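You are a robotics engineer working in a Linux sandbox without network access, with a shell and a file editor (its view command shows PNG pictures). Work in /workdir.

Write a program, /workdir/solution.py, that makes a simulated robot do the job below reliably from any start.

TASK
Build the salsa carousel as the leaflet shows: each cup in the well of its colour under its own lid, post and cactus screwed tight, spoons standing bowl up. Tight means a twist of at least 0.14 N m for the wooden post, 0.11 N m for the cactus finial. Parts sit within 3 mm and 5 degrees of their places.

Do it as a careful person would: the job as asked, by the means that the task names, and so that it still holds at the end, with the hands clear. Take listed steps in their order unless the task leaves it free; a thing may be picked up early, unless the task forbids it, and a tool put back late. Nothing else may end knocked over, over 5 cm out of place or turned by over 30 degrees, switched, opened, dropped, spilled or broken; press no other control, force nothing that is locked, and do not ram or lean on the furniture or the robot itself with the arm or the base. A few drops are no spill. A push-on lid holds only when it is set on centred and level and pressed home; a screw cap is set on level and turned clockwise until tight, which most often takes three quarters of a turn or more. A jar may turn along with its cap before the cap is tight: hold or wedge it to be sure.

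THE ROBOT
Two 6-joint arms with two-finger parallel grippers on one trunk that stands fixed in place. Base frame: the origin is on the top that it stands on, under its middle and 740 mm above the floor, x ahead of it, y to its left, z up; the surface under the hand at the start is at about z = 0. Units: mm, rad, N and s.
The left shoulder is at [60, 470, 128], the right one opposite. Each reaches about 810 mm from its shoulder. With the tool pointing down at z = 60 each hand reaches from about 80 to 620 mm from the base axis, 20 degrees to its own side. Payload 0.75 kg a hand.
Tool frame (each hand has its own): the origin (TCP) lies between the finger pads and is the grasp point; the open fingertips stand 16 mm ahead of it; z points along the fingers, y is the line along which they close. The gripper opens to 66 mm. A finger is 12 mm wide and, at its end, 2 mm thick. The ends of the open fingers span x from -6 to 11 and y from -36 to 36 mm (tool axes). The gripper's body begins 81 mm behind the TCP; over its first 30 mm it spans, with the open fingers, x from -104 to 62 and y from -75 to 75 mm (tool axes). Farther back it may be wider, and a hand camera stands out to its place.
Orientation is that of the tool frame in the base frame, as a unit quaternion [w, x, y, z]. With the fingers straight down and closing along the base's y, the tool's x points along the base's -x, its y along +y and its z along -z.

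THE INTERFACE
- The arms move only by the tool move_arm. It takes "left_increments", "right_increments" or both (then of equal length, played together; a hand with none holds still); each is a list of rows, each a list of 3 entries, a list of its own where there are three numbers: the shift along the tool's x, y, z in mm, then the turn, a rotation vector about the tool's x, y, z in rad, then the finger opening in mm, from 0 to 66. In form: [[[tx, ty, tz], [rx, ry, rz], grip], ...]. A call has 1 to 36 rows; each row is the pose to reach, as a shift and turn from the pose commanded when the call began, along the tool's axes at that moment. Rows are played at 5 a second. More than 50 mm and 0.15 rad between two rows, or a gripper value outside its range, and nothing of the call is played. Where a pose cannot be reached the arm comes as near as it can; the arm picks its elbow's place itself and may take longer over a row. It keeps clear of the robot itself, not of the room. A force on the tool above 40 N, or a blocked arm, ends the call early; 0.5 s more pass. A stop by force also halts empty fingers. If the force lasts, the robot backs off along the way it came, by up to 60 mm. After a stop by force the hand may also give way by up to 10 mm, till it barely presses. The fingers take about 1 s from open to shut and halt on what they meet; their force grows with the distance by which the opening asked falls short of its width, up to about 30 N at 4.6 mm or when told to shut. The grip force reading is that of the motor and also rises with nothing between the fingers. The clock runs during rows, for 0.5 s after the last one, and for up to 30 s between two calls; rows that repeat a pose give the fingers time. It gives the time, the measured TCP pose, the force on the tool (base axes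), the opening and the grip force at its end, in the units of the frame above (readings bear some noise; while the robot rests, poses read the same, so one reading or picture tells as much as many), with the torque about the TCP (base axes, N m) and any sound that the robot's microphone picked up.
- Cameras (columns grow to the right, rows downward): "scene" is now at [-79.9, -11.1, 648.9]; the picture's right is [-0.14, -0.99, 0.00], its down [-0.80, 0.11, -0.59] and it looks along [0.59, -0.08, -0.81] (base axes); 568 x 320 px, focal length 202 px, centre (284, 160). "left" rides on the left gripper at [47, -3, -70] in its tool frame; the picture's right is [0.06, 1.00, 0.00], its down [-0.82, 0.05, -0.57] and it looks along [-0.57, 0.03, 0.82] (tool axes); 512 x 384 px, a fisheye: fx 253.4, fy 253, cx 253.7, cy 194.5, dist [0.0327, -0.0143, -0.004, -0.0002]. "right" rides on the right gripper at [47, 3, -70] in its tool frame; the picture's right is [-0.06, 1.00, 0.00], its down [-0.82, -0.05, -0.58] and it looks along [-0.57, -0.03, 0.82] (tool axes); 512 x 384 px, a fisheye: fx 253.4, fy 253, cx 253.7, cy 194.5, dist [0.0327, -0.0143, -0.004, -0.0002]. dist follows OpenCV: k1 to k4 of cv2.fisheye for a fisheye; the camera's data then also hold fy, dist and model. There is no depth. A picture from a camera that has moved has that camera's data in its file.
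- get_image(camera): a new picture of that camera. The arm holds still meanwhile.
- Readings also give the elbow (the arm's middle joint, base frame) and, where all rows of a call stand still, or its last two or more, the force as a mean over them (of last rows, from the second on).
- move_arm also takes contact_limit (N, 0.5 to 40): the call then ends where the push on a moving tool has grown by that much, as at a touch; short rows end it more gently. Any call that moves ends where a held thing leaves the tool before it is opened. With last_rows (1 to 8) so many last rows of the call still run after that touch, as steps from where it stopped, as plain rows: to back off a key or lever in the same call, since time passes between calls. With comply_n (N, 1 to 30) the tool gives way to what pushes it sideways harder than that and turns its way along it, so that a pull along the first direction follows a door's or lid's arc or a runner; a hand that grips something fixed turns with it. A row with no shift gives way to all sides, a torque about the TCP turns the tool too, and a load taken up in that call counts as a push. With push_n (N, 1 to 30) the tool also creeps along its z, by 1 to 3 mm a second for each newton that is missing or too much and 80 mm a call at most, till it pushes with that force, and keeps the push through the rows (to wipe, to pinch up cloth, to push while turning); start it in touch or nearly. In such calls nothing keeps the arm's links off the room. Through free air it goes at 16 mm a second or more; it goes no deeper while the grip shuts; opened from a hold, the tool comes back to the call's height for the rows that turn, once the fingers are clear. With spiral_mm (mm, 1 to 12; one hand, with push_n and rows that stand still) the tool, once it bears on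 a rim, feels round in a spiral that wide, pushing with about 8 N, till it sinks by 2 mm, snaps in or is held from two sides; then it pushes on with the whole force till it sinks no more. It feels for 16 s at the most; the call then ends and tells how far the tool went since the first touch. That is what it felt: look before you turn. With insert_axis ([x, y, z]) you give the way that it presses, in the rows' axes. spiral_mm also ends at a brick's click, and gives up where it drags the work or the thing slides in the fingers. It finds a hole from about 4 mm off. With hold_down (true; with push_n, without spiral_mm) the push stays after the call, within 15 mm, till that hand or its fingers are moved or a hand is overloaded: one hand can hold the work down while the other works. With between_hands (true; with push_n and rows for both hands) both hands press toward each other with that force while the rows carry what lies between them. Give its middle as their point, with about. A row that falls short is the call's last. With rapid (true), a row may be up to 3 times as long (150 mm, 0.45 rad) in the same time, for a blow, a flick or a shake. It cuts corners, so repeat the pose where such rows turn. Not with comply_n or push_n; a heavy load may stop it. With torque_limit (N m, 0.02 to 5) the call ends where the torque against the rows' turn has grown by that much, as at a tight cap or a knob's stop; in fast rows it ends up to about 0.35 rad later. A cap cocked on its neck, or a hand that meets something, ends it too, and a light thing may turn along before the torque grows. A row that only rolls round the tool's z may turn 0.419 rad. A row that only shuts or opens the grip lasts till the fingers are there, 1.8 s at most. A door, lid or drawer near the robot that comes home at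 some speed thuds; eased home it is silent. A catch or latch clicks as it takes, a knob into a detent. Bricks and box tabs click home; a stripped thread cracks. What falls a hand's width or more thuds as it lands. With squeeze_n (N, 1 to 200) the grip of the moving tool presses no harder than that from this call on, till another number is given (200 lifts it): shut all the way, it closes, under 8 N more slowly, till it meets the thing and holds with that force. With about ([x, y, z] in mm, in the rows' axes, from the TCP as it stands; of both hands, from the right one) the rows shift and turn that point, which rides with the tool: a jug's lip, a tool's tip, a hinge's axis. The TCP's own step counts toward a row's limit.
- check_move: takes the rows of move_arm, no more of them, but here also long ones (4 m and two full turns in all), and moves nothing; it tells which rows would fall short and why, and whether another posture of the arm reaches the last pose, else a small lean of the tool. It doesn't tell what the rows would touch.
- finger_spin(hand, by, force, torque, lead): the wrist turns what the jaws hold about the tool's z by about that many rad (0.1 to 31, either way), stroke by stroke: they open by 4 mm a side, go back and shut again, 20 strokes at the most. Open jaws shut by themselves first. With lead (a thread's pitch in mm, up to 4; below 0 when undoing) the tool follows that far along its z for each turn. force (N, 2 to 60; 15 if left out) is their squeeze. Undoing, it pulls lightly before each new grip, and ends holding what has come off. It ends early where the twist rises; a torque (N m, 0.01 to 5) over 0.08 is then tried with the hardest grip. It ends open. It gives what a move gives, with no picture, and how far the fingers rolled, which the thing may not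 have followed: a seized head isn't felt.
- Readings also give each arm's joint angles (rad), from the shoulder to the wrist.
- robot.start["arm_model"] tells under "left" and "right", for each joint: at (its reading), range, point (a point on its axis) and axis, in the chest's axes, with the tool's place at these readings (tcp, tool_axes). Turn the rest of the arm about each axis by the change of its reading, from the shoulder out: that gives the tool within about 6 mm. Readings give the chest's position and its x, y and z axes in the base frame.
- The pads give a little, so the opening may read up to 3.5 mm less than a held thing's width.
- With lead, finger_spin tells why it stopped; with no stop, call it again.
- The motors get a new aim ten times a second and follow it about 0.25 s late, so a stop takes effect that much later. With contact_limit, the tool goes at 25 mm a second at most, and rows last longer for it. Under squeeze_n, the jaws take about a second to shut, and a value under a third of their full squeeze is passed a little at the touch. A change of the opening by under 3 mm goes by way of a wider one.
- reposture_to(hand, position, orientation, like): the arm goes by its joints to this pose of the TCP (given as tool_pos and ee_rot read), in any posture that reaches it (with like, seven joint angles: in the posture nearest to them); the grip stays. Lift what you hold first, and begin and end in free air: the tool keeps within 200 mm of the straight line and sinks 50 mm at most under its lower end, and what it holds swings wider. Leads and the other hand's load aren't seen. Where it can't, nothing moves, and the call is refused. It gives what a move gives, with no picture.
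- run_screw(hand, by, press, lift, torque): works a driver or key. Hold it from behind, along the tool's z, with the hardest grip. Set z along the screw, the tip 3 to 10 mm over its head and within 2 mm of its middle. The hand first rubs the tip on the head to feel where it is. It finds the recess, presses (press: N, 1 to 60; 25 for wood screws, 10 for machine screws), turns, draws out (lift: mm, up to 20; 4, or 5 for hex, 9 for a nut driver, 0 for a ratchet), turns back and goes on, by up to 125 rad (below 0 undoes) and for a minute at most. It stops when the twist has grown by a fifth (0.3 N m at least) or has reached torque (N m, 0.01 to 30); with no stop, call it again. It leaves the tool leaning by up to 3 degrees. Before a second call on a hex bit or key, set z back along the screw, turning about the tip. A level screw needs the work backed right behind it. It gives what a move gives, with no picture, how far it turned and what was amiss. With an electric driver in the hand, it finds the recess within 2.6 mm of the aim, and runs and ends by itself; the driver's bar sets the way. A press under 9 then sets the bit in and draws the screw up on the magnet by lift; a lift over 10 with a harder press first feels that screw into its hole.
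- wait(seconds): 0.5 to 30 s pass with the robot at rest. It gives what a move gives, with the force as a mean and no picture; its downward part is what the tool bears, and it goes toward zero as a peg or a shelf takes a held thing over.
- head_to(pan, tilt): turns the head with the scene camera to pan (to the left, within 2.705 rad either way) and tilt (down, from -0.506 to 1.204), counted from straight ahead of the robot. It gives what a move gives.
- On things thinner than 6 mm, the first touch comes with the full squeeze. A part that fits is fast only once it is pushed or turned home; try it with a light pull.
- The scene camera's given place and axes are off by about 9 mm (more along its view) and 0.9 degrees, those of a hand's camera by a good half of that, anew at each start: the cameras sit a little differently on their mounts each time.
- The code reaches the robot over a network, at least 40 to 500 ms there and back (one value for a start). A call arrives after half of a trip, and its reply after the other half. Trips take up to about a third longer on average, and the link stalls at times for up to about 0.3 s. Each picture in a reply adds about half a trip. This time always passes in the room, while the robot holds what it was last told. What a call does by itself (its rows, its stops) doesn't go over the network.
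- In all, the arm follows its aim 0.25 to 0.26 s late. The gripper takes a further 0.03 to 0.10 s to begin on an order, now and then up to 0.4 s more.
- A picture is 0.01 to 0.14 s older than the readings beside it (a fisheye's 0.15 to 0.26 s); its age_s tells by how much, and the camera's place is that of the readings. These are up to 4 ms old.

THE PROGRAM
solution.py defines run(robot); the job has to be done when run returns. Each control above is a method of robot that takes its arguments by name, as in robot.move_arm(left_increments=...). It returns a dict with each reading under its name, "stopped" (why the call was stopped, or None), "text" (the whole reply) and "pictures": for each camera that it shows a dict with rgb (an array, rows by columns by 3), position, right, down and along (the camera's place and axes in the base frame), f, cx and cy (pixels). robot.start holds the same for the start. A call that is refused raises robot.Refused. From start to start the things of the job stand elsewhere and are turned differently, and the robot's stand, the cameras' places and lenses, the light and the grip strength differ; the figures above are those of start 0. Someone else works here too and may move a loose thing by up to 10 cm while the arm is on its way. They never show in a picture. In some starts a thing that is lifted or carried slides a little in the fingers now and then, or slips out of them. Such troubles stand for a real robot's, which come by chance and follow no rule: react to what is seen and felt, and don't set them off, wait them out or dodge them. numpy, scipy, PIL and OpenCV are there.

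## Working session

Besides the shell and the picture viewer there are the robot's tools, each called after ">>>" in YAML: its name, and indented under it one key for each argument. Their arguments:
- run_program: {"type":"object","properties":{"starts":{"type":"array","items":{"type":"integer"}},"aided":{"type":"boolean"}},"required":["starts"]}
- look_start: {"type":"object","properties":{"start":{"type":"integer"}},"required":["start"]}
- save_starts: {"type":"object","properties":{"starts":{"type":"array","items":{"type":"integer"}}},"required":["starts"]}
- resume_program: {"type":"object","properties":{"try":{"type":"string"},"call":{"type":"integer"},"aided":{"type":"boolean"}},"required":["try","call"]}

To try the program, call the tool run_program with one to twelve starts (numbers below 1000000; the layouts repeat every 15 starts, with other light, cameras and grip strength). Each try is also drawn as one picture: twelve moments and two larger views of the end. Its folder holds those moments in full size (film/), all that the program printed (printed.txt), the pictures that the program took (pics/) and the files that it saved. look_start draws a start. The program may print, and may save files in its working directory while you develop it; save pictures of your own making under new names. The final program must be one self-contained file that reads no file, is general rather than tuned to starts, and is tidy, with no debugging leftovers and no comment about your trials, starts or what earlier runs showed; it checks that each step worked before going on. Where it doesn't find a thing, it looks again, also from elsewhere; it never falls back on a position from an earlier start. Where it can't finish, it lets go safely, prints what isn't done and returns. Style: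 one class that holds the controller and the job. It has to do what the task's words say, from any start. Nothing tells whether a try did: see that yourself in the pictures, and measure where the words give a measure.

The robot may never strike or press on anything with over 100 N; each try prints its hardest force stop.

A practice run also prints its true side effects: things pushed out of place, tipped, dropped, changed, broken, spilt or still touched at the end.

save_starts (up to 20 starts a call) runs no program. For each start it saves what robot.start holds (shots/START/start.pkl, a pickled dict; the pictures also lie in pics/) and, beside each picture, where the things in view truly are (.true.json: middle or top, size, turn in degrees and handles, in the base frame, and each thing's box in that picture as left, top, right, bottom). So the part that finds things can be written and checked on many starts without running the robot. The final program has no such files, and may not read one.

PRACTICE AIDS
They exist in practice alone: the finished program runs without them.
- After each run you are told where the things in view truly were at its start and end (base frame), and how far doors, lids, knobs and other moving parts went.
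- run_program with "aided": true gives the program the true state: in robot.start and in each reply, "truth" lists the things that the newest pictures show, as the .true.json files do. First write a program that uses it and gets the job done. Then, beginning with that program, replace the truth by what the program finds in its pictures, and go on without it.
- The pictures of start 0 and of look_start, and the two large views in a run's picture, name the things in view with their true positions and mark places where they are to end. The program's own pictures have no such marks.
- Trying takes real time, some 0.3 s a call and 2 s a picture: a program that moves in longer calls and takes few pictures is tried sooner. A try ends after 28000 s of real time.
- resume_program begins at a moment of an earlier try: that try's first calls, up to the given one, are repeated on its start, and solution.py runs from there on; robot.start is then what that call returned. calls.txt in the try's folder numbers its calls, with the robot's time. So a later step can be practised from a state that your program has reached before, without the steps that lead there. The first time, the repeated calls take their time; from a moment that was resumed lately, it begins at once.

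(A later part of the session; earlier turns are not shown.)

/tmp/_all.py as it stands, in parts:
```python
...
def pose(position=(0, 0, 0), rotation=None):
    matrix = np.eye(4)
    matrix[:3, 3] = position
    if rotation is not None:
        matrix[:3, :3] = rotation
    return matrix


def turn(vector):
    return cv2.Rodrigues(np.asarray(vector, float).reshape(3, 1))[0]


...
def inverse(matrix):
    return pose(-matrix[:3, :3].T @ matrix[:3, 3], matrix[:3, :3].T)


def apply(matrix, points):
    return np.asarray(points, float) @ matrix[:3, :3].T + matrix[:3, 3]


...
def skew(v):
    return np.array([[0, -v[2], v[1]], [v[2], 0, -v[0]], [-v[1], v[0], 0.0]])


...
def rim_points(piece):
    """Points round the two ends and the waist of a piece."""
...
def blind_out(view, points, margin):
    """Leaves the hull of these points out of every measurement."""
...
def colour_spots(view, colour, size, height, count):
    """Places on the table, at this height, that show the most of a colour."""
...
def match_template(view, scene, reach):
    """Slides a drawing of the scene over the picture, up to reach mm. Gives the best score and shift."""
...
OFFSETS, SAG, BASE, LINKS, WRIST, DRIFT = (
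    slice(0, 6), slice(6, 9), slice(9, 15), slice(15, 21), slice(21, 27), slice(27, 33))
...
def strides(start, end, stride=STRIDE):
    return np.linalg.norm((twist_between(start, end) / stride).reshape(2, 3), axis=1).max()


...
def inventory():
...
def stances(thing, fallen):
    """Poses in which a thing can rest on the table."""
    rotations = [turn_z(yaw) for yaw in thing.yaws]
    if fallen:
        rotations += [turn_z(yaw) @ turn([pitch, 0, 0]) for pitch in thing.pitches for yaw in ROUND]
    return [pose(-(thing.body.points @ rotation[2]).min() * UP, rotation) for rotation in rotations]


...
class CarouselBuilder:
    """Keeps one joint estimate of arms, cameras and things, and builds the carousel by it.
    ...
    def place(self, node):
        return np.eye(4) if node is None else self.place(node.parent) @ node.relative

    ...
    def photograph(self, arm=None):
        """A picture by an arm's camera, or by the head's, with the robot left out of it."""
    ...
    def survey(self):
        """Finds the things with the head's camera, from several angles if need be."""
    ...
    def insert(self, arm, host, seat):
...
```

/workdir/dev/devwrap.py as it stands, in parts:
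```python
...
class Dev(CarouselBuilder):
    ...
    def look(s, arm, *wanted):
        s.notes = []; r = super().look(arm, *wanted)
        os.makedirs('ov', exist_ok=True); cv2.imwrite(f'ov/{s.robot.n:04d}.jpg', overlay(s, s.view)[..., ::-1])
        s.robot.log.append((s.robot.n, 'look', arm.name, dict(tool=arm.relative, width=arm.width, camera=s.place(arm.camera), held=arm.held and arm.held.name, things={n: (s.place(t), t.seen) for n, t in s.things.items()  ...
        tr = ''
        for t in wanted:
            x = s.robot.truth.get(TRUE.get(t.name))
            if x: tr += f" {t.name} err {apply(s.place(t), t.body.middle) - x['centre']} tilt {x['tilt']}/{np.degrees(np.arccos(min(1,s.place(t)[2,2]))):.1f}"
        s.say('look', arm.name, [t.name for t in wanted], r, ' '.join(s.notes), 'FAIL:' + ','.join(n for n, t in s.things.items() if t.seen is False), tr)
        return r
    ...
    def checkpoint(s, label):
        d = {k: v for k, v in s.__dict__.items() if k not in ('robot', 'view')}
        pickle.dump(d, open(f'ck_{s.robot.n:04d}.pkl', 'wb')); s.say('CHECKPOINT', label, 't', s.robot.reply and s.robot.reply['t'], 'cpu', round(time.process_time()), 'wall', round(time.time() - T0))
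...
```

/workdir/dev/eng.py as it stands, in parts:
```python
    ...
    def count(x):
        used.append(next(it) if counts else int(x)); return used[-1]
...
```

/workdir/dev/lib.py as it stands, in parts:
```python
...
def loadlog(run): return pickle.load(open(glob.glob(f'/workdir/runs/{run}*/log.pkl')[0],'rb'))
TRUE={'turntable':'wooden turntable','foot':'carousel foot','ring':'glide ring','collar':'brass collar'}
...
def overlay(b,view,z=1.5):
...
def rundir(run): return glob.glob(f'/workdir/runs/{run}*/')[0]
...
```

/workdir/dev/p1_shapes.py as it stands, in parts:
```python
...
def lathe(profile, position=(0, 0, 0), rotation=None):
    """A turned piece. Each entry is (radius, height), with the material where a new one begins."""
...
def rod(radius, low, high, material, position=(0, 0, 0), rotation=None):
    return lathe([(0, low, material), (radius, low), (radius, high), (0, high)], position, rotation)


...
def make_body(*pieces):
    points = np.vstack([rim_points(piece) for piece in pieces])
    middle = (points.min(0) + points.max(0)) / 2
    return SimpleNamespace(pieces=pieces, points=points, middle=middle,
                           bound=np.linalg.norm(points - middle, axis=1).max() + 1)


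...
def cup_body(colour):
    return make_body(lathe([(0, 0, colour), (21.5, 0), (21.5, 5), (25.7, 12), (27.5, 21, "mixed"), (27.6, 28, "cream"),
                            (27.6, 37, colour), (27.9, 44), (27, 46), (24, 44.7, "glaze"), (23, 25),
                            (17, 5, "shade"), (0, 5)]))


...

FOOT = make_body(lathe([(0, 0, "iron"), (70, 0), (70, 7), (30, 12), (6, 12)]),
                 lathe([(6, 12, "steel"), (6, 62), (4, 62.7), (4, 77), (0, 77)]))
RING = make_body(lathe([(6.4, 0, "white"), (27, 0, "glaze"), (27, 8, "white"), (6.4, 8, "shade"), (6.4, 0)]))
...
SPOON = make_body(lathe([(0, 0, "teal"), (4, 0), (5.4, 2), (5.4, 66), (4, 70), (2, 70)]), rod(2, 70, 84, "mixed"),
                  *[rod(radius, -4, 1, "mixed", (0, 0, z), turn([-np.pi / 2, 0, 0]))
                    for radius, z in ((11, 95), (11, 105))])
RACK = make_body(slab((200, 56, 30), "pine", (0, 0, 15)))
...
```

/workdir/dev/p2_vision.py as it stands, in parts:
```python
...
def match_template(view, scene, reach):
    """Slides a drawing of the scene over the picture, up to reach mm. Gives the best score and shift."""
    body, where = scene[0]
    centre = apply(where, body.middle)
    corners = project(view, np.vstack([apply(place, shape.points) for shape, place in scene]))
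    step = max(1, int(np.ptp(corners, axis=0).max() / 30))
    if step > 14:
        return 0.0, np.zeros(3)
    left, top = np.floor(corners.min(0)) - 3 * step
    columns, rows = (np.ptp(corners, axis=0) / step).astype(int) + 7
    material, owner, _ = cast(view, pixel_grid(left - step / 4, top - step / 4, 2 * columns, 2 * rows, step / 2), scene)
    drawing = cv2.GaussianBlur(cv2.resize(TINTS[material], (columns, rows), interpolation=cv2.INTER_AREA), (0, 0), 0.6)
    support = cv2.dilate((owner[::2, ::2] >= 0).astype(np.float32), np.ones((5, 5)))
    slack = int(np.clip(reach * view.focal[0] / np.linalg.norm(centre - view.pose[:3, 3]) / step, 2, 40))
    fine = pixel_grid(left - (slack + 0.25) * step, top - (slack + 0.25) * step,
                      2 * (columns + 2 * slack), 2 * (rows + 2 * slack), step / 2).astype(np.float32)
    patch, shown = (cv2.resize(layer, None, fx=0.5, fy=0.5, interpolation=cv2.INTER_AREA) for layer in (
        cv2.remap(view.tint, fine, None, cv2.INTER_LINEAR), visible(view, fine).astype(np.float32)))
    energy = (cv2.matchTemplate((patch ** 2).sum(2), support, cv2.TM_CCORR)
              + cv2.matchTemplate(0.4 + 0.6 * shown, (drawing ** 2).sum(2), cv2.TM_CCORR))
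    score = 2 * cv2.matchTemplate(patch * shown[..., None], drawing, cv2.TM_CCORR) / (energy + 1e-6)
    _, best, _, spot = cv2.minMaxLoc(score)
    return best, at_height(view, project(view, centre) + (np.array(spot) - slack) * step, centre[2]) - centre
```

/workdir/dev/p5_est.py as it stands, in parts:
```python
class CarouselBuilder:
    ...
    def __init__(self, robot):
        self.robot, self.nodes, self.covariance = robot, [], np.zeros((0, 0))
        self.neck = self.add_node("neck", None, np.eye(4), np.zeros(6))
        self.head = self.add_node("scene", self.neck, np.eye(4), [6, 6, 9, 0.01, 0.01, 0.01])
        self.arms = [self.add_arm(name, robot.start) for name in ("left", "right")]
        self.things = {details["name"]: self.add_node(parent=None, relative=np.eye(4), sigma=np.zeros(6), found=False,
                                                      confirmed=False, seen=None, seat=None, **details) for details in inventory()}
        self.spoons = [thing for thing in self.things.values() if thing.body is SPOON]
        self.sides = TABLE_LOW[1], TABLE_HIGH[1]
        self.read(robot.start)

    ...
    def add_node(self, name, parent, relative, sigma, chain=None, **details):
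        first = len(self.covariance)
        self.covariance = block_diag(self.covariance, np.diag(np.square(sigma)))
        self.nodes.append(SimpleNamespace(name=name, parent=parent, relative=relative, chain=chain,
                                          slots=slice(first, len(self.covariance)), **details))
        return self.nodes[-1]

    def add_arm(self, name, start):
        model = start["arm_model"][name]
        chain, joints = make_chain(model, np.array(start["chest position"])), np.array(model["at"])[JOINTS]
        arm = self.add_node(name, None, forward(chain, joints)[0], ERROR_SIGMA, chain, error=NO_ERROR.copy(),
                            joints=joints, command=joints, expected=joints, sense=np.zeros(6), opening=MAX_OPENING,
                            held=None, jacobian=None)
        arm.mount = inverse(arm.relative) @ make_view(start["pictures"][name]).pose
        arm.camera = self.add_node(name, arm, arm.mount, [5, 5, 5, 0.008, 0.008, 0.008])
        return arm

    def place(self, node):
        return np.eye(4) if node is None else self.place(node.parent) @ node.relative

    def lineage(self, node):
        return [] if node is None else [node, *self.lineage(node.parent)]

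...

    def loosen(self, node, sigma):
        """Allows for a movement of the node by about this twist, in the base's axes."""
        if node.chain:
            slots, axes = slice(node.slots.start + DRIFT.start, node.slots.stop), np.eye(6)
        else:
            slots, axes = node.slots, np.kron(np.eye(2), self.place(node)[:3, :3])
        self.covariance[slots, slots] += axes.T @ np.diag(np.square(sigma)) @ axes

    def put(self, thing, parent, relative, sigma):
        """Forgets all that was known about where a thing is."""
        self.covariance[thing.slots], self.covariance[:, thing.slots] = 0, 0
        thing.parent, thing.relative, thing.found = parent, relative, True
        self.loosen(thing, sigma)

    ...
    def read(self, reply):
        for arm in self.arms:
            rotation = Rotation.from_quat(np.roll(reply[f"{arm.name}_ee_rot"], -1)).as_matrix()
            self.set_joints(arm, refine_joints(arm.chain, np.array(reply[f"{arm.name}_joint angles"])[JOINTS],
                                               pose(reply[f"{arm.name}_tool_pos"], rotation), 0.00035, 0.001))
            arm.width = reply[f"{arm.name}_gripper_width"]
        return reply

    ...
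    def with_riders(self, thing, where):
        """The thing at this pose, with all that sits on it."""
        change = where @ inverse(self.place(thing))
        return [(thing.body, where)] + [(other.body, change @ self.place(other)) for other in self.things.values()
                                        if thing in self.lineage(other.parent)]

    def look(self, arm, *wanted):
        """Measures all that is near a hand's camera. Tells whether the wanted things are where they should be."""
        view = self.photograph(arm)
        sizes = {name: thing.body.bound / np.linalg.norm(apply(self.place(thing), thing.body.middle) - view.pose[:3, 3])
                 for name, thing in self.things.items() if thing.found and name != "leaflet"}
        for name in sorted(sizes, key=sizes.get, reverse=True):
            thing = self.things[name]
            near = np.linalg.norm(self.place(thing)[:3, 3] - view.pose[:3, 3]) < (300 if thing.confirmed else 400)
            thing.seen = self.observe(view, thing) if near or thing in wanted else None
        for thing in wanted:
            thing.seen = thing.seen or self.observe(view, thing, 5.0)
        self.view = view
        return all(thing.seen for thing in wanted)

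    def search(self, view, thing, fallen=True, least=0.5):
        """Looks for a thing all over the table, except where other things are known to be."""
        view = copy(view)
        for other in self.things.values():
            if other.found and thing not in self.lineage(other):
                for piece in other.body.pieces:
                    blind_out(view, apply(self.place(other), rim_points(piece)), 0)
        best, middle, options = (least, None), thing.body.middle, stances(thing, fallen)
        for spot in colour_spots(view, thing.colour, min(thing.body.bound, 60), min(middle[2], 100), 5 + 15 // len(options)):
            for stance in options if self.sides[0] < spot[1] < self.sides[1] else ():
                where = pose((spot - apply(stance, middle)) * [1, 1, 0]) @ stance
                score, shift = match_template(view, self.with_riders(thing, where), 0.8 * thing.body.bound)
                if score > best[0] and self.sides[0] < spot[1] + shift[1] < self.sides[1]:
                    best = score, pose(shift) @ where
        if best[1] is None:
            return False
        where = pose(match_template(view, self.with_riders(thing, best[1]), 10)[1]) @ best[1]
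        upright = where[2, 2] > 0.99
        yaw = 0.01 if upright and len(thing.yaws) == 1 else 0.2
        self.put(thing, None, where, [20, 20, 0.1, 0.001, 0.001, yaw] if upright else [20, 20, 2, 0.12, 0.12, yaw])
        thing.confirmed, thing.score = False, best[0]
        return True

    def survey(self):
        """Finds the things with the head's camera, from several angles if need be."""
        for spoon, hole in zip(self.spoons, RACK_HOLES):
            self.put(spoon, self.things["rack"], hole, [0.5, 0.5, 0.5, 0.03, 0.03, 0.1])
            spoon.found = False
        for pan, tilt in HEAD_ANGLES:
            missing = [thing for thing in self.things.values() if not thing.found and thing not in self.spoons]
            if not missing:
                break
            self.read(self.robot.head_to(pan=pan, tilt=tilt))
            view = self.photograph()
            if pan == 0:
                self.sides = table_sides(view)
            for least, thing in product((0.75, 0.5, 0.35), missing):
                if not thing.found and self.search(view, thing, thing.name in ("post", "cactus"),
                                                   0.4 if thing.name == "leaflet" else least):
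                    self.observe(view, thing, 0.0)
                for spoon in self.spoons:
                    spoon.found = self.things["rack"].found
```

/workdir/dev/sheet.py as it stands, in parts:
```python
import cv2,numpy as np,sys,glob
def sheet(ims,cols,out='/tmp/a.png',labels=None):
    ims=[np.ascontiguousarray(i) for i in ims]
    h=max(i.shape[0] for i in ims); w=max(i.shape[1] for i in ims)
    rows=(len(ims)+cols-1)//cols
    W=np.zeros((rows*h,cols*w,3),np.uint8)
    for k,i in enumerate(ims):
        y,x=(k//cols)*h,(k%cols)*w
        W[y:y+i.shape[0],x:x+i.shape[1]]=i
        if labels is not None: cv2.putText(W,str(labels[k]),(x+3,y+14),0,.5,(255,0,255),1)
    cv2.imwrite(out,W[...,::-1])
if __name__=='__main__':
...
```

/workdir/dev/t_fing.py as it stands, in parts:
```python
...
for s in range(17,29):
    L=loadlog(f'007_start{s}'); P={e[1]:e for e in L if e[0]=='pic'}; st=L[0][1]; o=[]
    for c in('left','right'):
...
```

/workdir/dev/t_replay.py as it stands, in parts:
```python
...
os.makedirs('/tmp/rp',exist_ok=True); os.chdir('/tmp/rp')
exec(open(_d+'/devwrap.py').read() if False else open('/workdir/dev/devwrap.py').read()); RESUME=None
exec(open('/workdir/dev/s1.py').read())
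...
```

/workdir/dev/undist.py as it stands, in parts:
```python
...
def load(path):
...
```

```bash
cd /workdir/dev && cat > mk_layouts.py <<'E'
from lib import *
class Fake:
    def __init__(s,start,pic,rep): s.start=start; s.pic=pic; s.rep=rep
    def head_to(s,**k): return s.rep
    def get_image(s,camera): return {'pictures':{camera:s.pic}}
out={}
for k in range(15):
    if 2<=k<=13:
        L=loadlog(f'007_start{k+15}'); e={e[1]:e for e in L if e[0]=='pic'}['scene']; f=Fake(L[0][1],e[2],e[3])
    else:
        st=pickle.load(open(f'/workdir/shots/{k}/start.pkl','rb')); f=Fake(st,st['pictures']['scene'],st)
    b=CarouselBuilder(f)
    if k==1: b.__dict__.update(pickle.load(open('/workdir/runs/009_start1/ck_0028.pkl','rb')))
    else: b.survey()
    out[k]={n:b.place(t) for n,t in b.things.items() if t.found}
    print(k,' '.join(f"{n}:{p[0,3]:.0f},{p[1,3]:.0f}"+('L' if p[2,2]<.9 else '') for n,p in out[k].items() if n in('foot','post','cactus','peg block','rack','leaflet','turntable','ring','collar')),[n for n,t in b.things.items() if not t.found])
pickle.dump(out,open('layouts.pkl','wb'))
E
python3 mk_layouts.py
```

```text
0 leaflet:512,61 turntable:170,286 foot:269,41 rack:428,-128 peg block:441,451 cactus:382,224L post:474,177 ring:393,268 collar:330,482 []
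1 leaflet:488,-11 turntable:282,298 foot:329,71 rack:436,-168 peg block:441,443 cactus:214,496 post:496,449 ring:339,499 collar:144,113 []
2 leaflet:499,23 turntable:244,278 foot:261,62 rack:433,-195 peg block:440,454 cactus:444,586 post:540,416 ring:427,173 collar:363,467 []
3 leaflet:459,-32 turntable:59,257 foot:194,31 rack:406,-200 peg block:414,400 cactus:471,369 post:366,453 ring:324,206 collar:253,367 []
4 leaflet:507,-10 turntable:119,202 foot:408,-1 rack:387,-265 peg block:439,344 cactus:450,453 post:331,403 ring:261,400 collar:307,257 []
5 leaflet:514,68 turntable:128,261 foot:317,36 rack:374,-231 peg block:445,460 cactus:219,576 post:442,330L ring:403,329 collar:255,432 []
6 leaflet:505,38 turntable:281,321 foot:390,74 rack:369,-264 peg block:440,441 cactus:466,261 post:268,549 ring:244,103 collar:322,529 []
7 leaflet:496,-44 turntable:243,314 foot:287,52 rack:363,-250 peg block:432,441 cactus:506,372 post:419,558 ring:255,547 collar:506,476 []
8 leaflet:-174,487 turntable:223,201 foot:288,-20 rack:409,-283 peg block:442,351 cactus:471,147 post:614,-157L ring:442,71 collar:242,421 []
9 leaflet:497,-25 turntable:112,276 foot:290,-10 rack:398,-309 peg block:440,357 cactus:397,158 post:463,163 ring:560,296 collar:308,367 []
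10 leaflet:511,-52 turntable:162,189 foot:277,-48 rack:408,-309 peg block:437,344 cactus:439,28 post:-7,646L ring:453,-35 collar:392,480 []
11 leaflet:509,102 turntable:186,275 foot:382,69 rack:416,-179 peg block:447,449 cactus:377,510 post:415,552L ring:562,390 collar:336,412 []
12 leaflet:496,27 turntable:154,148 foot:275,-66 rack:394,-325 peg block:439,342 cactus:496,424 post:219,363 ring:398,76 collar:350,465 []
13 leaflet:495,52 turntable:265,422 foot:141,130 rack:369,-204 peg block:437,445 cactus:387,569L post:579,464L ring:557,341 collar:394,588 []
14 leaflet:502,51 turntable:267,296 foot:303,29 rack:433,-223 peg block:-107,657 cactus:488,414 post:337,527 ring:452,216 collar:194,465 []
```

```bash
cd /workdir/dev && cat > /tmp/v.py <<'E'
import sys; sys.path.insert(0,'/workdir/dev')
from lib import *
best=[]
for run in ('002','003','004','005','006','008','009'):
    for f in glob.glob(rundir(run)+'pics/*.png'):
        if 'scene' in f: continue
        im=cv2.imread(f); h=cv2.cvtColor(im,cv2.COLOR_BGR2HSV); m=(h[...,1]<25)&(h[...,2]>165); best.append((m.mean(),f))
best.sort(reverse=True); print(best[:8])
sheet([cv2.imread(f)[...,::-1] for _,f in best[:6]],3,labels=[f[14:] for _,f in best[:6]])
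E
python3 /tmp/v.py; ls /tmp/*.png /workdir/*.png 2>/dev/null
```

```text
[(np.float64(0.6146697998046875), '/workdir/runs/004_start0/pics/063_left.png'), (np.float64(0.5662943522135416), '/workdir/runs/004_start0/pics/061_left.png'), (np.float64(0.5629831949869791), '/workdir/runs/004_start0/pics/065_left.png'), (np.float64(0.5407257080078125), '/workdir/runs/004_start0/pics/051_left.png'), (np.float64(0.5284525553385416), '/workdir/runs/003_start0/pics/015_left.png'), (np.float64(0.509124755859375), '/workdir/runs/004_start0/pics/047_left.png'), (np.float64(0.4999338785807292), '/workdir/runs/004_start0/pics/049_left.png'), (np.float64(0.4991556803385417), '/workdir/runs/004_start0/pics/056_left.png')]
/tmp/a.png
/tmp/all.png
/tmp/b.png
```

View /tmp/a.png

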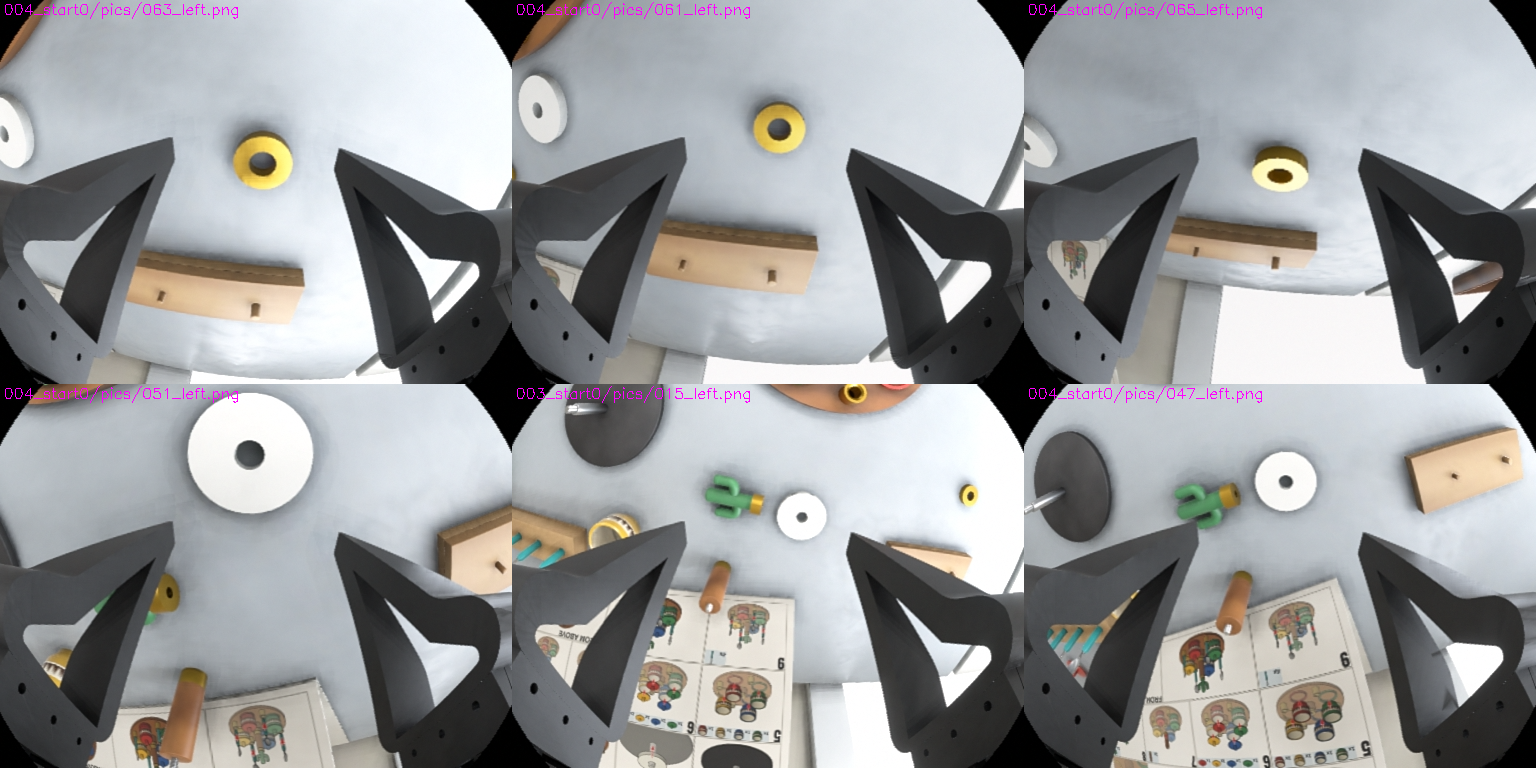

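```bash
cd /workdir/dev && cat > t_survey.py <<'E'
from lib import *
class Fake:
    def __init__(s,L): s.start=L[0][1]; s.pics={e[1]:e for e in L if e[0]=='pic'}
    def head_to(s,**k): return s.pics['scene'][3]
    def get_image(s,camera): return {'pictures':{camera:s.pics[camera][2]}}
ims=[]
for s in map(int,sys.argv[1:]):
    f=Fake(loadlog(f'007_start{s}')); b=CarouselBuilder(f); t0=time.time(); b.survey()
    e=f.pics['scene'][4]; T={t['name']:t for t in (e['things'] if isinstance(e,dict) else e)}
    def errs(): return ' '.join(f"{n.replace(' ','')[:2]+n[-3:]}:{getattr(t,'score',0):.2f}"+(f"/{np.linalg.norm(b.place(t)[:2,3]-T[TRUE[n]]['centre'][:2]):.0f}" if TRUE.get(n) in T else '') if t.found else n+':MISSING' for n,t in b.things.items() if t not in b.spoons)
    print(s,b.sides,round(time.time()-t0,1),errs()); ims.append(overlay(b,b.photograph(),1.4))
sheet(ims,2)
E
python3 t_survey.py 23 25 26 28
```

```text
23 (np.int64(-620), np.int64(660)) 6.9 lelet:0.51 tuble:0.93/4 fooot:0.96/8 raack:0.90 peock:0.92 yelid:0.98/15 yecup:0.88/15 bllid:0.92/7 blcup:0.79/17 grlid:0.95/8 grcup:0.83/12 relid:0.97/19 recup:0.89/14 catus:0.83 poost:0.81 riing:0.77/7 colar:0.92/2
25 (np.int64(-620), np.int64(660)) 6.0 lelet:0.70 tuble:0.96/7 fooot:0.98/7 raack:0.91 peock:0.94 yelid:0.93/11 yecup:0.91/10 bllid:0.93/8 blcup:0.77/9 grlid:0.94/8 grcup:0.82/7 relid:0.97/11 recup:0.85/9 catus:0.84 poost:0.85 riing:0.76/8 colar:0.92/4
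26 (np.int64(-545), np.int64(655)) 4.7 lelet:0.67 tuble:0.94/6 fooot:0.97/2 raack:0.89 peock:0.94 yelid:0.98/10 yecup:0.90/6 bllid:0.98/2 blcup:0.77/3 grlid:0.97/7 grcup:0.84/8 relid:0.97/7 recup:0.89/3 catus:0.84 poost:0.82 riing:0.79/8 colar:0.91/6
28 (np.int64(-545), np.int64(650)) 4.5 lelet:0.75 tuble:0.93/5 fooot:0.97/7 raack:0.89 peock:0.93 yelid:0.98/9 yecup:0.85/9 bllid:0.98/6 blcup:0.74/11 grlid:0.95/6 grcup:0.80/8 relid:0.97/7 recup:0.86/4 catus:0.48 poost:0.88 riing:0.75/3 colar:0.84/4
```

View /tmp/a.png

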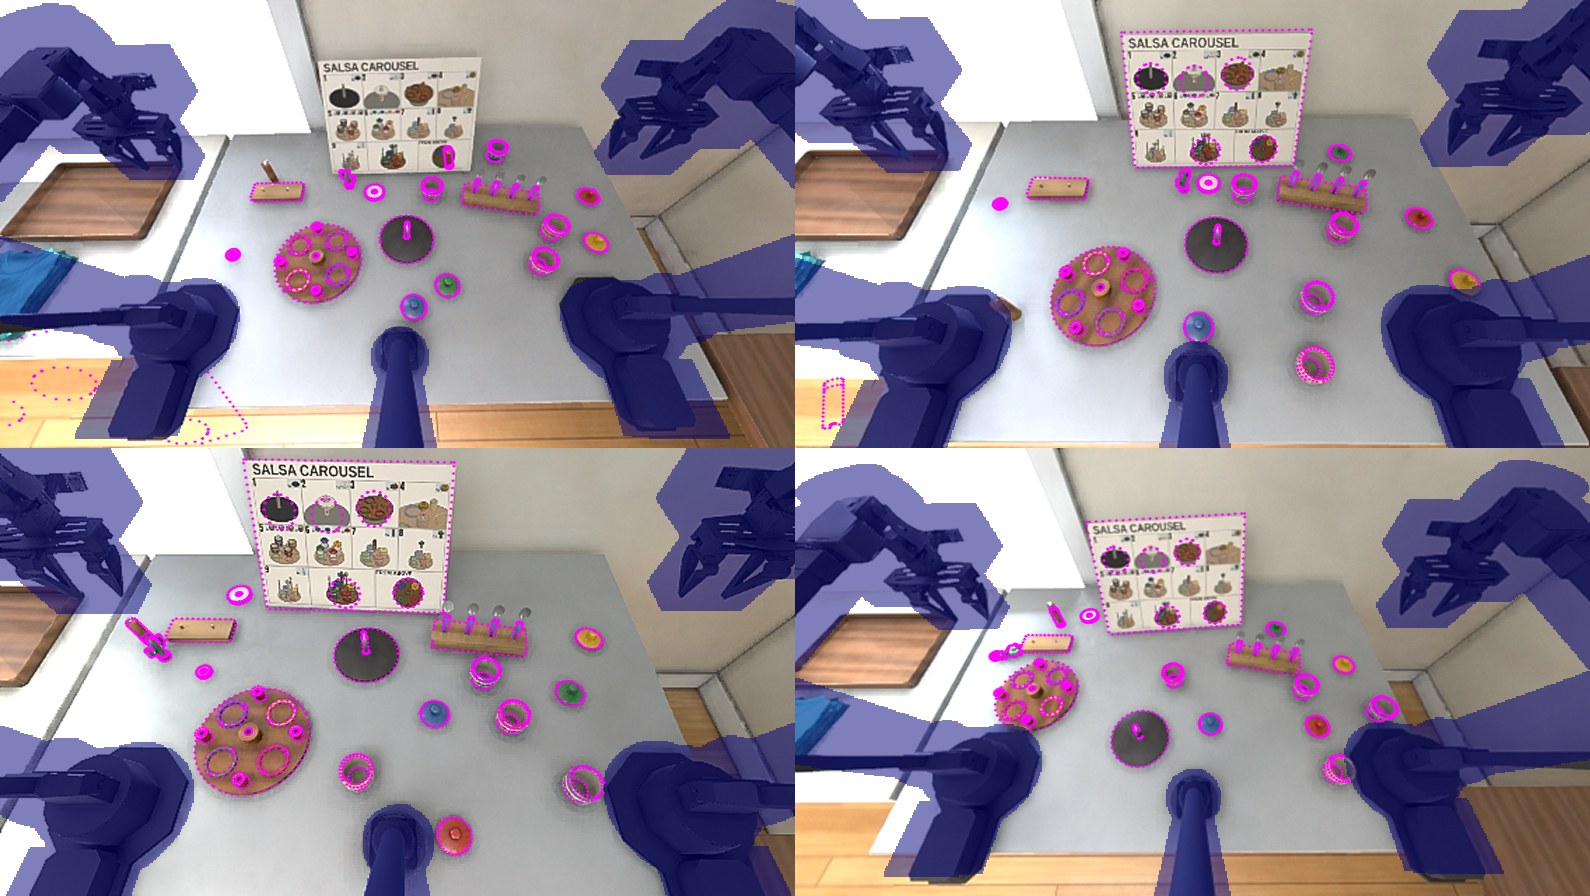

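```bash
cd /workdir/dev && mkdir -p old && cp p*.py old/ && python3 - <<'E'
import re
def sub(f,a,b):
    s=open(f).read(); assert s.count(a)==1,(f,a,s.count(a)); open(f,'w').write(s.replace(a,b))
sub('p1_shapes.py','''    return make_body(lathe([(0, 0, colour), (21.5, 0), (21.5, 5), (25.7, 12), (27.5, 21, "mixed"), (27.6, 28, "cream"),
                            (27.6, 37, colour), (27.9, 44), (27, 46), (24, 44.7, "glaze"), (23, 25),
                            (17, 5, "shade"), (0, 5)]))''','''    return make_body(lathe([(0, 0, colour), (21.7, 0), (21.7, 5), (26, 12), (27.7, 21, "mixed"), (27.7, 28, "cream"),
                            (27.7, 37.2, colour), (28.2, 44), (26.2, 46), (24, 44.8, "glaze"), (23, 25),
                            (18.55, 2.6, "shade"), (0, 2.6)]))''')
sub('p1_shapes.py','''(30, 12), (6, 12)]),
                 lathe([(6, 12, "steel"), (6, 62), (4, 62.7), (4, 77), (0, 77)]))''','''(30, 14), (6, 14)]),
                 lathe([(6, 14, "steel"), (6, 64), (4, 65), (4, 76), (3, 77), (0, 77)]))''')
sub('p1_shapes.py','''*[rod(radius, -4, 1, "mixed", (0, 0, z), turn([-np.pi / 2, 0, 0]))
                    for radius, z in ((11, 95), (11, 105))])''','''*[rod(11.5, -4, 4, "mixed", (0, 0, z), turn([-np.pi / 2, 0, 0])) for z in (95, 105)])''')
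sub('p2_vision.py','''    left, top = np.floor(corners.min(0)) - 3 * step
    columns, rows = (np.ptp(corners, axis=0) / step).astype(int) + 7''','''    left, top = np.floor(corners.min(0)) - 5 * step
    columns, rows = (np.ptp(corners, axis=0) / step).astype(int) + 11''')
sub('p2_vision.py','''    support = cv2.dilate((owner[::2, ::2] >= 0).astype(np.float32), np.ones((5, 5)))''','''    support = sum(cv2.dilate((owner[::2, ::2] >= 0).astype(np.float32), np.ones((size, size))) for size in (5, 11)) / 2''')
sub('p5_est.py','''                if score > best[0] and self.sides[0] < spot[1] + shift[1] < self.sides[1]:
                    best = score, pose(shift) @ where''','''                score -= 0.04 * (stance[2, 2] < 0.9)
                if score > best[0] and self.sides[0] < spot[1] + shift[1] < self.sides[1] and spot[0] + shift[0] > -20:
                    best = score, pose(shift) @ where''')
E
sed -i 's/sheet(ims,2)/sheet([cv2.resize(i,None,fx=.66,fy=.66,interpolation=cv2.INTER_AREA) for i in ims],3)/; s/def errs(): return/def errs(): return "" /' t_survey.py && python3 - <<'E'
s=open('/workdir/dev/t_survey.py').read()
s=s.replace('def errs(): return "" ','def errs(): return').replace("""f"{n.replace(' ','')[:2]+n[-3:]}:{getattr(t,'score',0):.2f}\"""","""f"{n.replace(' ','')[:2]+n[-3:]}:{getattr(t,'score',0):.2f}"+'L'*int(b.place(t)[2,2]<.9)""")
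open('/workdir/dev/t_survey.py','w').write(s)
E
python3 t_survey.py 17 18 19 20 21 22 23 24 25 26 27 28 | sed 's/np.int64//g'
```

```text
17 ((-550), (660)) 5.1 lelet:0.60 tuble:0.93/6 fooot:0.96/4 raack:0.80 peock:0.93 yelid:0.98/1 yecup:0.90/3 bllid:0.95/5 blcup:0.85/12 grlid:0.92/2 grcup:0.83/7 relid:0.97/7 recup:0.89/5 catus:0.88 poost:0.94 riing:0.71/6 colar:0.92/6
18 ((-580), (615)) 5.3 lelet:0.59 tuble:0.94/18 fooot:0.97/14 raack:0.74 peock:0.84 yelid:0.98/8 yecup:0.70/13 bllid:0.97/14 blcup:0.82/13 grlid:0.95/8 grcup:0.81/7 relid:0.98/10 recup:0.59/12 catus:0.76 poost:0.75 riing:0.87/17 colar:0.87/21
19 ((-620), (660)) 6.9 lelet:0.65 tuble:0.95/5 fooot:0.97/6 raack:0.83 peock:0.94 yelid:0.98/15 yecup:0.90/7 bllid:0.97/10 blcup:0.52/13 grlid:0.96/8 grcup:0.85/11 relid:0.98/8 recup:0.89/16 catus:0.88 poost:0.93 riing:0.82/4 colar:0.88/4
20 ((-540), (660)) 7.1 lelet:0.61 tuble:0.95/7 fooot:0.97/10 raack:0.86 peock:0.91 yelid:0.97/7 yecup:0.89/7 bllid:0.95/13 blcup:0.85/14 grlid:0.97/9 grcup:0.89/8 relid:0.94/15 recup:0.91/10 catus:0.81 poost:0.84L ring:MISSING colar:0.94/10
21 ((-550), (640)) 5.0 lelet:0.61 tuble:0.90/4 fooot:0.96/5 raack:0.90 peock:0.93 yelid:0.98/11 yecup:0.89/7 bllid:0.96/9 blcup:0.80/13 grlid:0.95/8 grcup:0.86/15 relid:0.93/6 recup:0.90/11 catus:0.88 poost:0.94 riing:0.73/5 colar:0.91/6
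22 ((-565), (650)) 5.2 lelet:0.69 tuble:0.94/10 fooot:0.97/11 raack:0.91 peock:0.95 yelid:0.98/19 yecup:0.91/23 bllid:0.97/14 blcup:0.80/23 grlid:0.97/16 grcup:0.82/21 relid:0.98/12 recup:0.90/13 catus:0.88 poost:0.94 riing:0.78/10 colar:0.92/11
23 ((-620), (565)) 7.5 lelet:0.41 tuble:0.93/4 fooot:0.97/8 raack:0.87 peock:0.90 yelid:0.98/15 yecup:0.88/16 bllid:0.92/7 blue cup:MISSING grlid:0.95/8 grcup:0.80/12 relid:0.97/19 recup:0.89/14 catus:0.79 poost:0.83 riing:0.72/8 colar:0.91/1
24 ((-620), (575)) 6.0 lelet:0.66 tuble:0.89/14 fooot:0.97/8 raack:0.87 peock:0.90 yelid:0.97/11 yecup:0.90/9 bllid:0.98/11 blcup:0.87/11 grlid:0.91/7 grcup:0.83/6 relid:0.97/8 recup:0.91/8 catus:0.83 poost:0.66 riing:0.78/8 colar:0.79/12
25 ((-620), (660)) 6.9 lelet:0.66 tuble:0.96/7 fooot:0.98/7 raack:0.88 peock:0.94 yelid:0.93/12 yecup:0.91/10 bllid:0.93/8 blcup:0.75/9 grlid:0.94/8 grcup:0.81/7 relid:0.97/11 recup:0.80/9 catus:0.83 poost:0.84 riing:0.67/8 colar:0.92/4
26 ((-545), (655)) 4.9 lelet:0.62 tuble:0.94/6 fooot:0.97/3 raack:0.88 peock:0.92 yelid:0.98/11 yecup:0.89/6 bllid:0.98/2 blcup:0.70/3 grlid:0.97/7 grcup:0.84/8 relid:0.97/7 recup:0.89/3 catus:0.77 poost:0.78 riing:0.78/9 colar:0.91/6
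27 ((-620), (660)) 6.9 lelet:0.60 tuble:0.94/11 fooot:0.96/11 raack:0.86 peock:0.89 yelid:0.97/18 yecup:0.89/14 bllid:0.91/14 blcup:0.75/18 grlid:0.96/20 grcup:0.88/15 relid:0.97/12 recup:0.93/19 catus:0.87 poost:0.95 riing:0.78/9 colar:0.91/8
28 ((-545), (650)) 5.2 lelet:0.70 tuble:0.92/6 fooot:0.97/7 raack:0.88 peock:0.92 yelid:0.98/9 yecup:0.85/9 bllid:0.98/7 blcup:0.64/11 grlid:0.95/6 grcup:0.74/8 relid:0.97/8 recup:0.86/5 catus:0.40L poost:0.86 riing:0.68/4 colar:0.82/5
```

View /tmp/a.png

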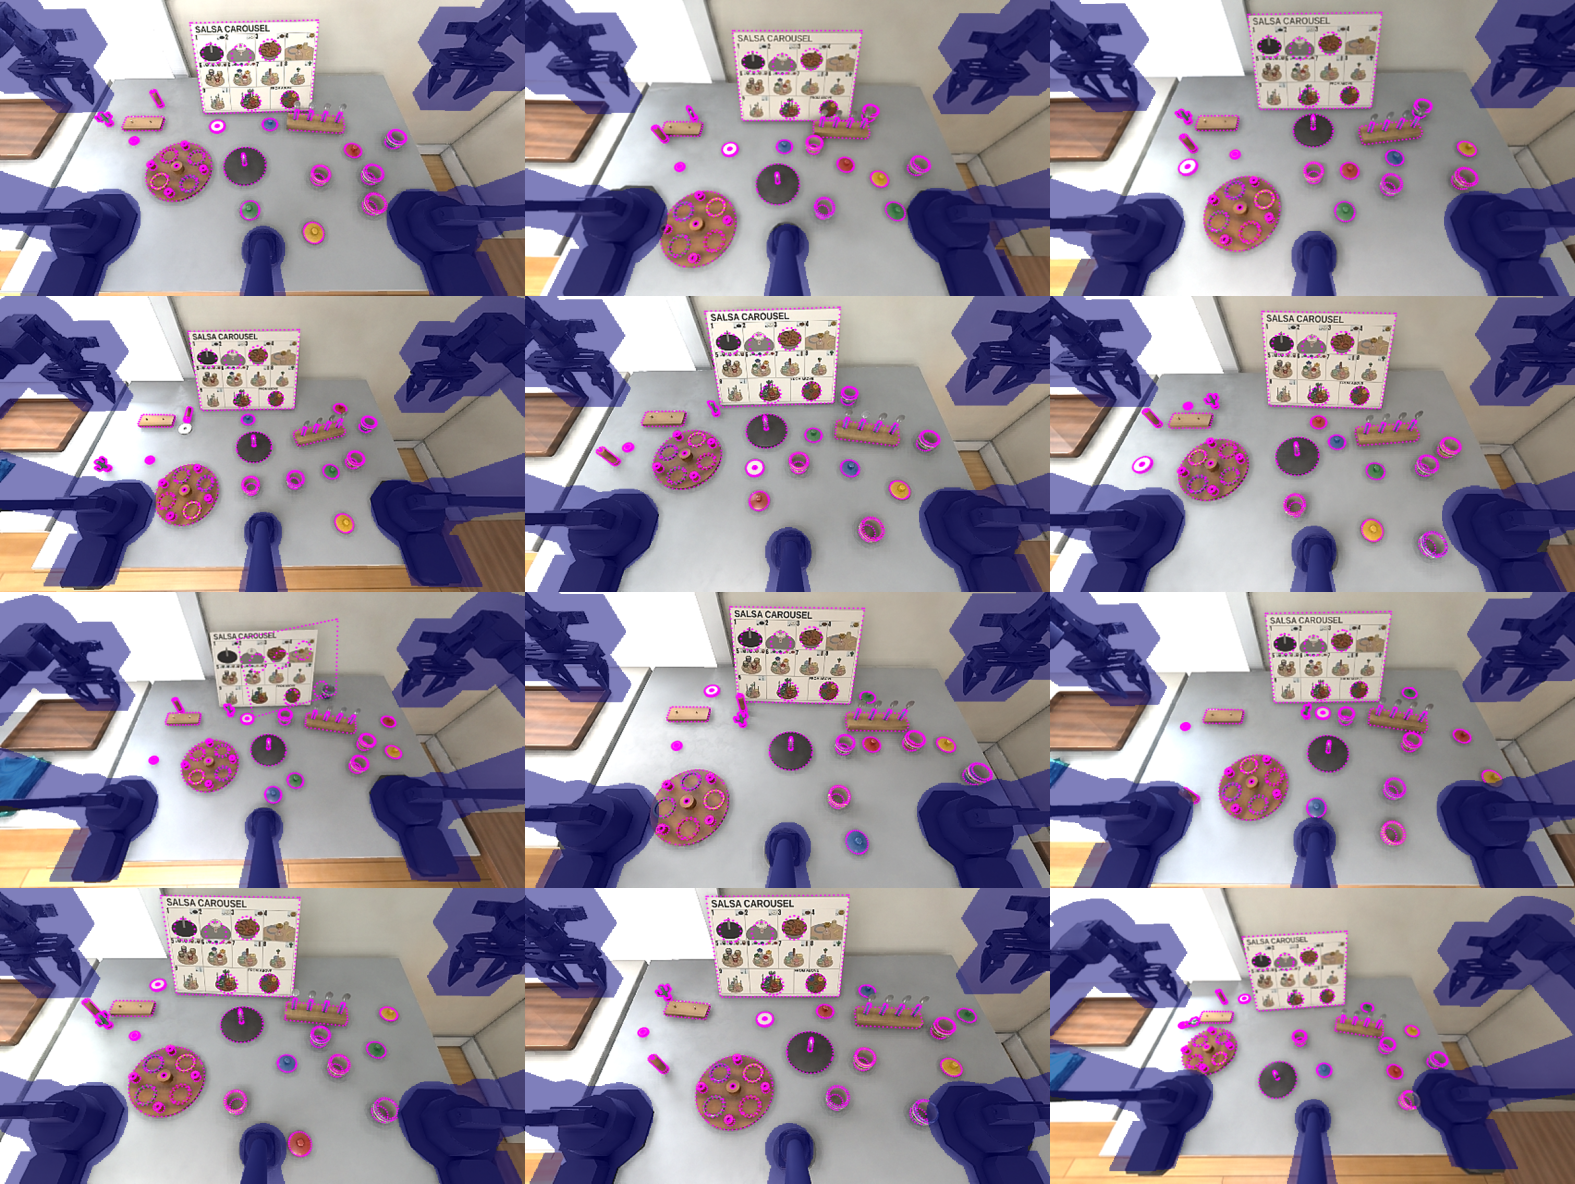

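```bash
cd /workdir/dev && python3 - <<'E'
def sub(f,a,b):
    s=open(f).read(); assert s.count(a)==1,(f,a,s.count(a)); open(f,'w').write(s.replace(a,b))
s=open('p5_est.py').read()
a=s.index('    def search(self'); b=s.index('    def survey(self')
s=s[:a]+'''    def search(self, view, thing, fallen=True, least=0.5):
        """Looks for a thing all over the table, except where other things are known to be."""
        view = copy(view)
        for other in self.things.values():
            if other.found and thing not in self.lineage(other):
                for piece in other.body.pieces:
                    blind_out(view, apply(self.place(other), rim_points(piece)), 0)
        marker, options = thing.marker, stances(thing, fallen)
        best, middle = (least, None), apply(inverse(self.place(thing)) @ self.place(marker), marker.body.middle)
        for spot in colour_spots(view, marker.colour, min(thing.body.bound, 60), min(middle[2], 100), 5 + 15 // len(options)):
            for stance in options if self.sides[0] < spot[1] < self.sides[1] else ():
                where, shift = pose((spot - apply(stance, middle)) * [1, 1, 0]) @ stance, None
                for reach in (0.8 * thing.body.bound, 40):
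                    if shift is None or np.linalg.norm(shift) > 40:
                        score, shift = match_template(view, self.with_riders(thing, where), reach)
                        where = pose(shift) @ where
                score -= 0.04 * (stance[2, 2] < 0.9) + 0.3 * any(strides(where, each, [25] * 3 + [9] * 3) < 1
                                                                 for each in thing.refuted)
                if score > best[0] and self.sides[0] < where[1, 3] < self.sides[1] and where[0, 3] > -20:
                    best = score, where
        if best[1] is None:
            return False
        where = pose(match_template(view, self.with_riders(thing, best[1]), 10)[1]) @ best[1]
        upright = where[2, 2] > 0.99
        yaw = 0.01 if upright and len(thing.yaws) == 1 else 0.2
        self.put(thing, None, where, [20, 20, 0.1, 0.001, 0.001, yaw] if upright else [20, 20, 2, 0.12, 0.12, yaw])
        thing.score = best[0]
        return True

'''+s[b:]
open('p5_est.py','w').write(s)
sub('p5_est.py','''        self.things = {details["name"]: self.add_node(parent=None, relative=np.eye(4), sigma=np.zeros(6), found=False,
                                                      confirmed=False, seen=None, seat=None, **details) for details in inventory()}
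''','''        self.things = {details["name"]: self.add_thing(details) for details in inventory()}
''')
sub('p5_est.py','''    def place(self, node):''','''    def add_thing(self, details):
        thing = self.add_node(parent=None, relative=np.eye(4), sigma=np.zeros(6), found=False, confirmed=False, seen=None,
                              seat=None, tight=False, refuted=[], setbacks=0, **details)
        thing.marker = thing
        return thing

    def place(self, node):''')
sub('p5_est.py','''    def loosen(self, node, sigma):
        """Allows for a movement of the node by about this twist, in the base's axes."""
        if node.chain:
            slots, axes = slice(node.slots.start + DRIFT.start, node.slots.stop), np.eye(6)
        else:
            slots, axes = node.slots, np.kron(np.eye(2), self.place(node)[:3, :3])
        self.covariance[slots, slots] += axes.T @ np.diag(np.square(sigma)) @ axes
''','''    def loosen(self, node, sigma, frame=None):
        """Allows for a movement of the node by about this twist, in a frame's axes or else the base's."""
        if node.chain:
            slots, effect = slice(node.slots.start + DRIFT.start, node.slots.stop), np.eye(6)
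        else:
            frame = inverse(self.place(node)) @ (pose(self.place(node)[:3, 3]) if frame is None else frame)
            slots, effect = node.slots, np.kron(np.eye(2), frame[:3, :3])
            effect[:3, 3:] = skew(frame[:3, 3]) @ frame[:3, :3]
        self.covariance[slots, slots] += effect @ np.diag(np.square(sigma)) @ effect.T
''')
sub('p5_est.py','''        self.view = view
''','''        arm.view = view
''')
sub('p5_est.py','held=None, jacobian=None)','held=None, way=[], view=None, jacobian=None)')
sub('p5_est.py','''        thing.parent, thing.relative, thing.found = parent, relative, True
''','''        thing.parent, thing.relative, thing.found, thing.confirmed = parent, relative, True, False
''')
sub('devwrap.py','overlay(s, s.view)','overlay(s, arm.view)')
sub('devwrap.py',"""d = {k: v for k, v in s.__dict__.items() if k not in ('robot', 'view')}""","""d = {k: v for k, v in s.__dict__.items() if k != 'robot'}
        for a in s.arms: a.view = None""")
E
python3 t_survey.py 20 23 24 28| sed 's/np.int64//g'
```

```text
20 ((-540), (660)) 9.5 lelet:0.62 tuble:0.95/6 fooot:0.97/9 raack:0.84 peock:0.90 yelid:0.98/7 yecup:0.88/7 bllid:0.96/12 blcup:0.87/13 grlid:0.97/8 grcup:0.89/8 relid:0.94/14 recup:0.91/9 catus:0.82 poost:0.83L ring:MISSING colar:0.93/9
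23 ((-620), (660)) 9.1 lelet:0.53 tuble:0.93/3 fooot:0.97/7 raack:0.88 peock:0.90 yelid:0.98/14 yecup:0.88/15 bllid:0.92/7 blcup:0.79/18 grlid:0.95/8 grcup:0.81/12 relid:0.97/19 recup:0.90/14 catus:0.66 poost:0.85 riing:0.75/7 colar:0.91/2
24 ((-620), (575)) 8.1 lelet:0.64 tuble:0.91/14 fooot:0.97/8 raack:0.87 peock:0.90 yelid:0.97/11 yecup:0.90/9 bllid:0.98/11 blcup:0.87/11 grlid:0.91/7 grcup:0.83/6 relid:0.97/8 recup:0.91/8 catus:0.83 poost:0.66 riing:0.78/8 colar:0.79/12
28 ((-545), (650)) 7.8 lelet:0.75 tuble:0.92/7 fooot:0.97/7 raack:0.87 peock:0.92 yelid:0.98/7 yecup:0.84/8 bllid:0.98/7 blcup:0.65/9 grlid:0.94/4 grcup:0.74/7 relid:0.97/7 recup:0.85/5 catus:0.39L poost:0.87 riing:0.68/5 colar:0.83/5
```

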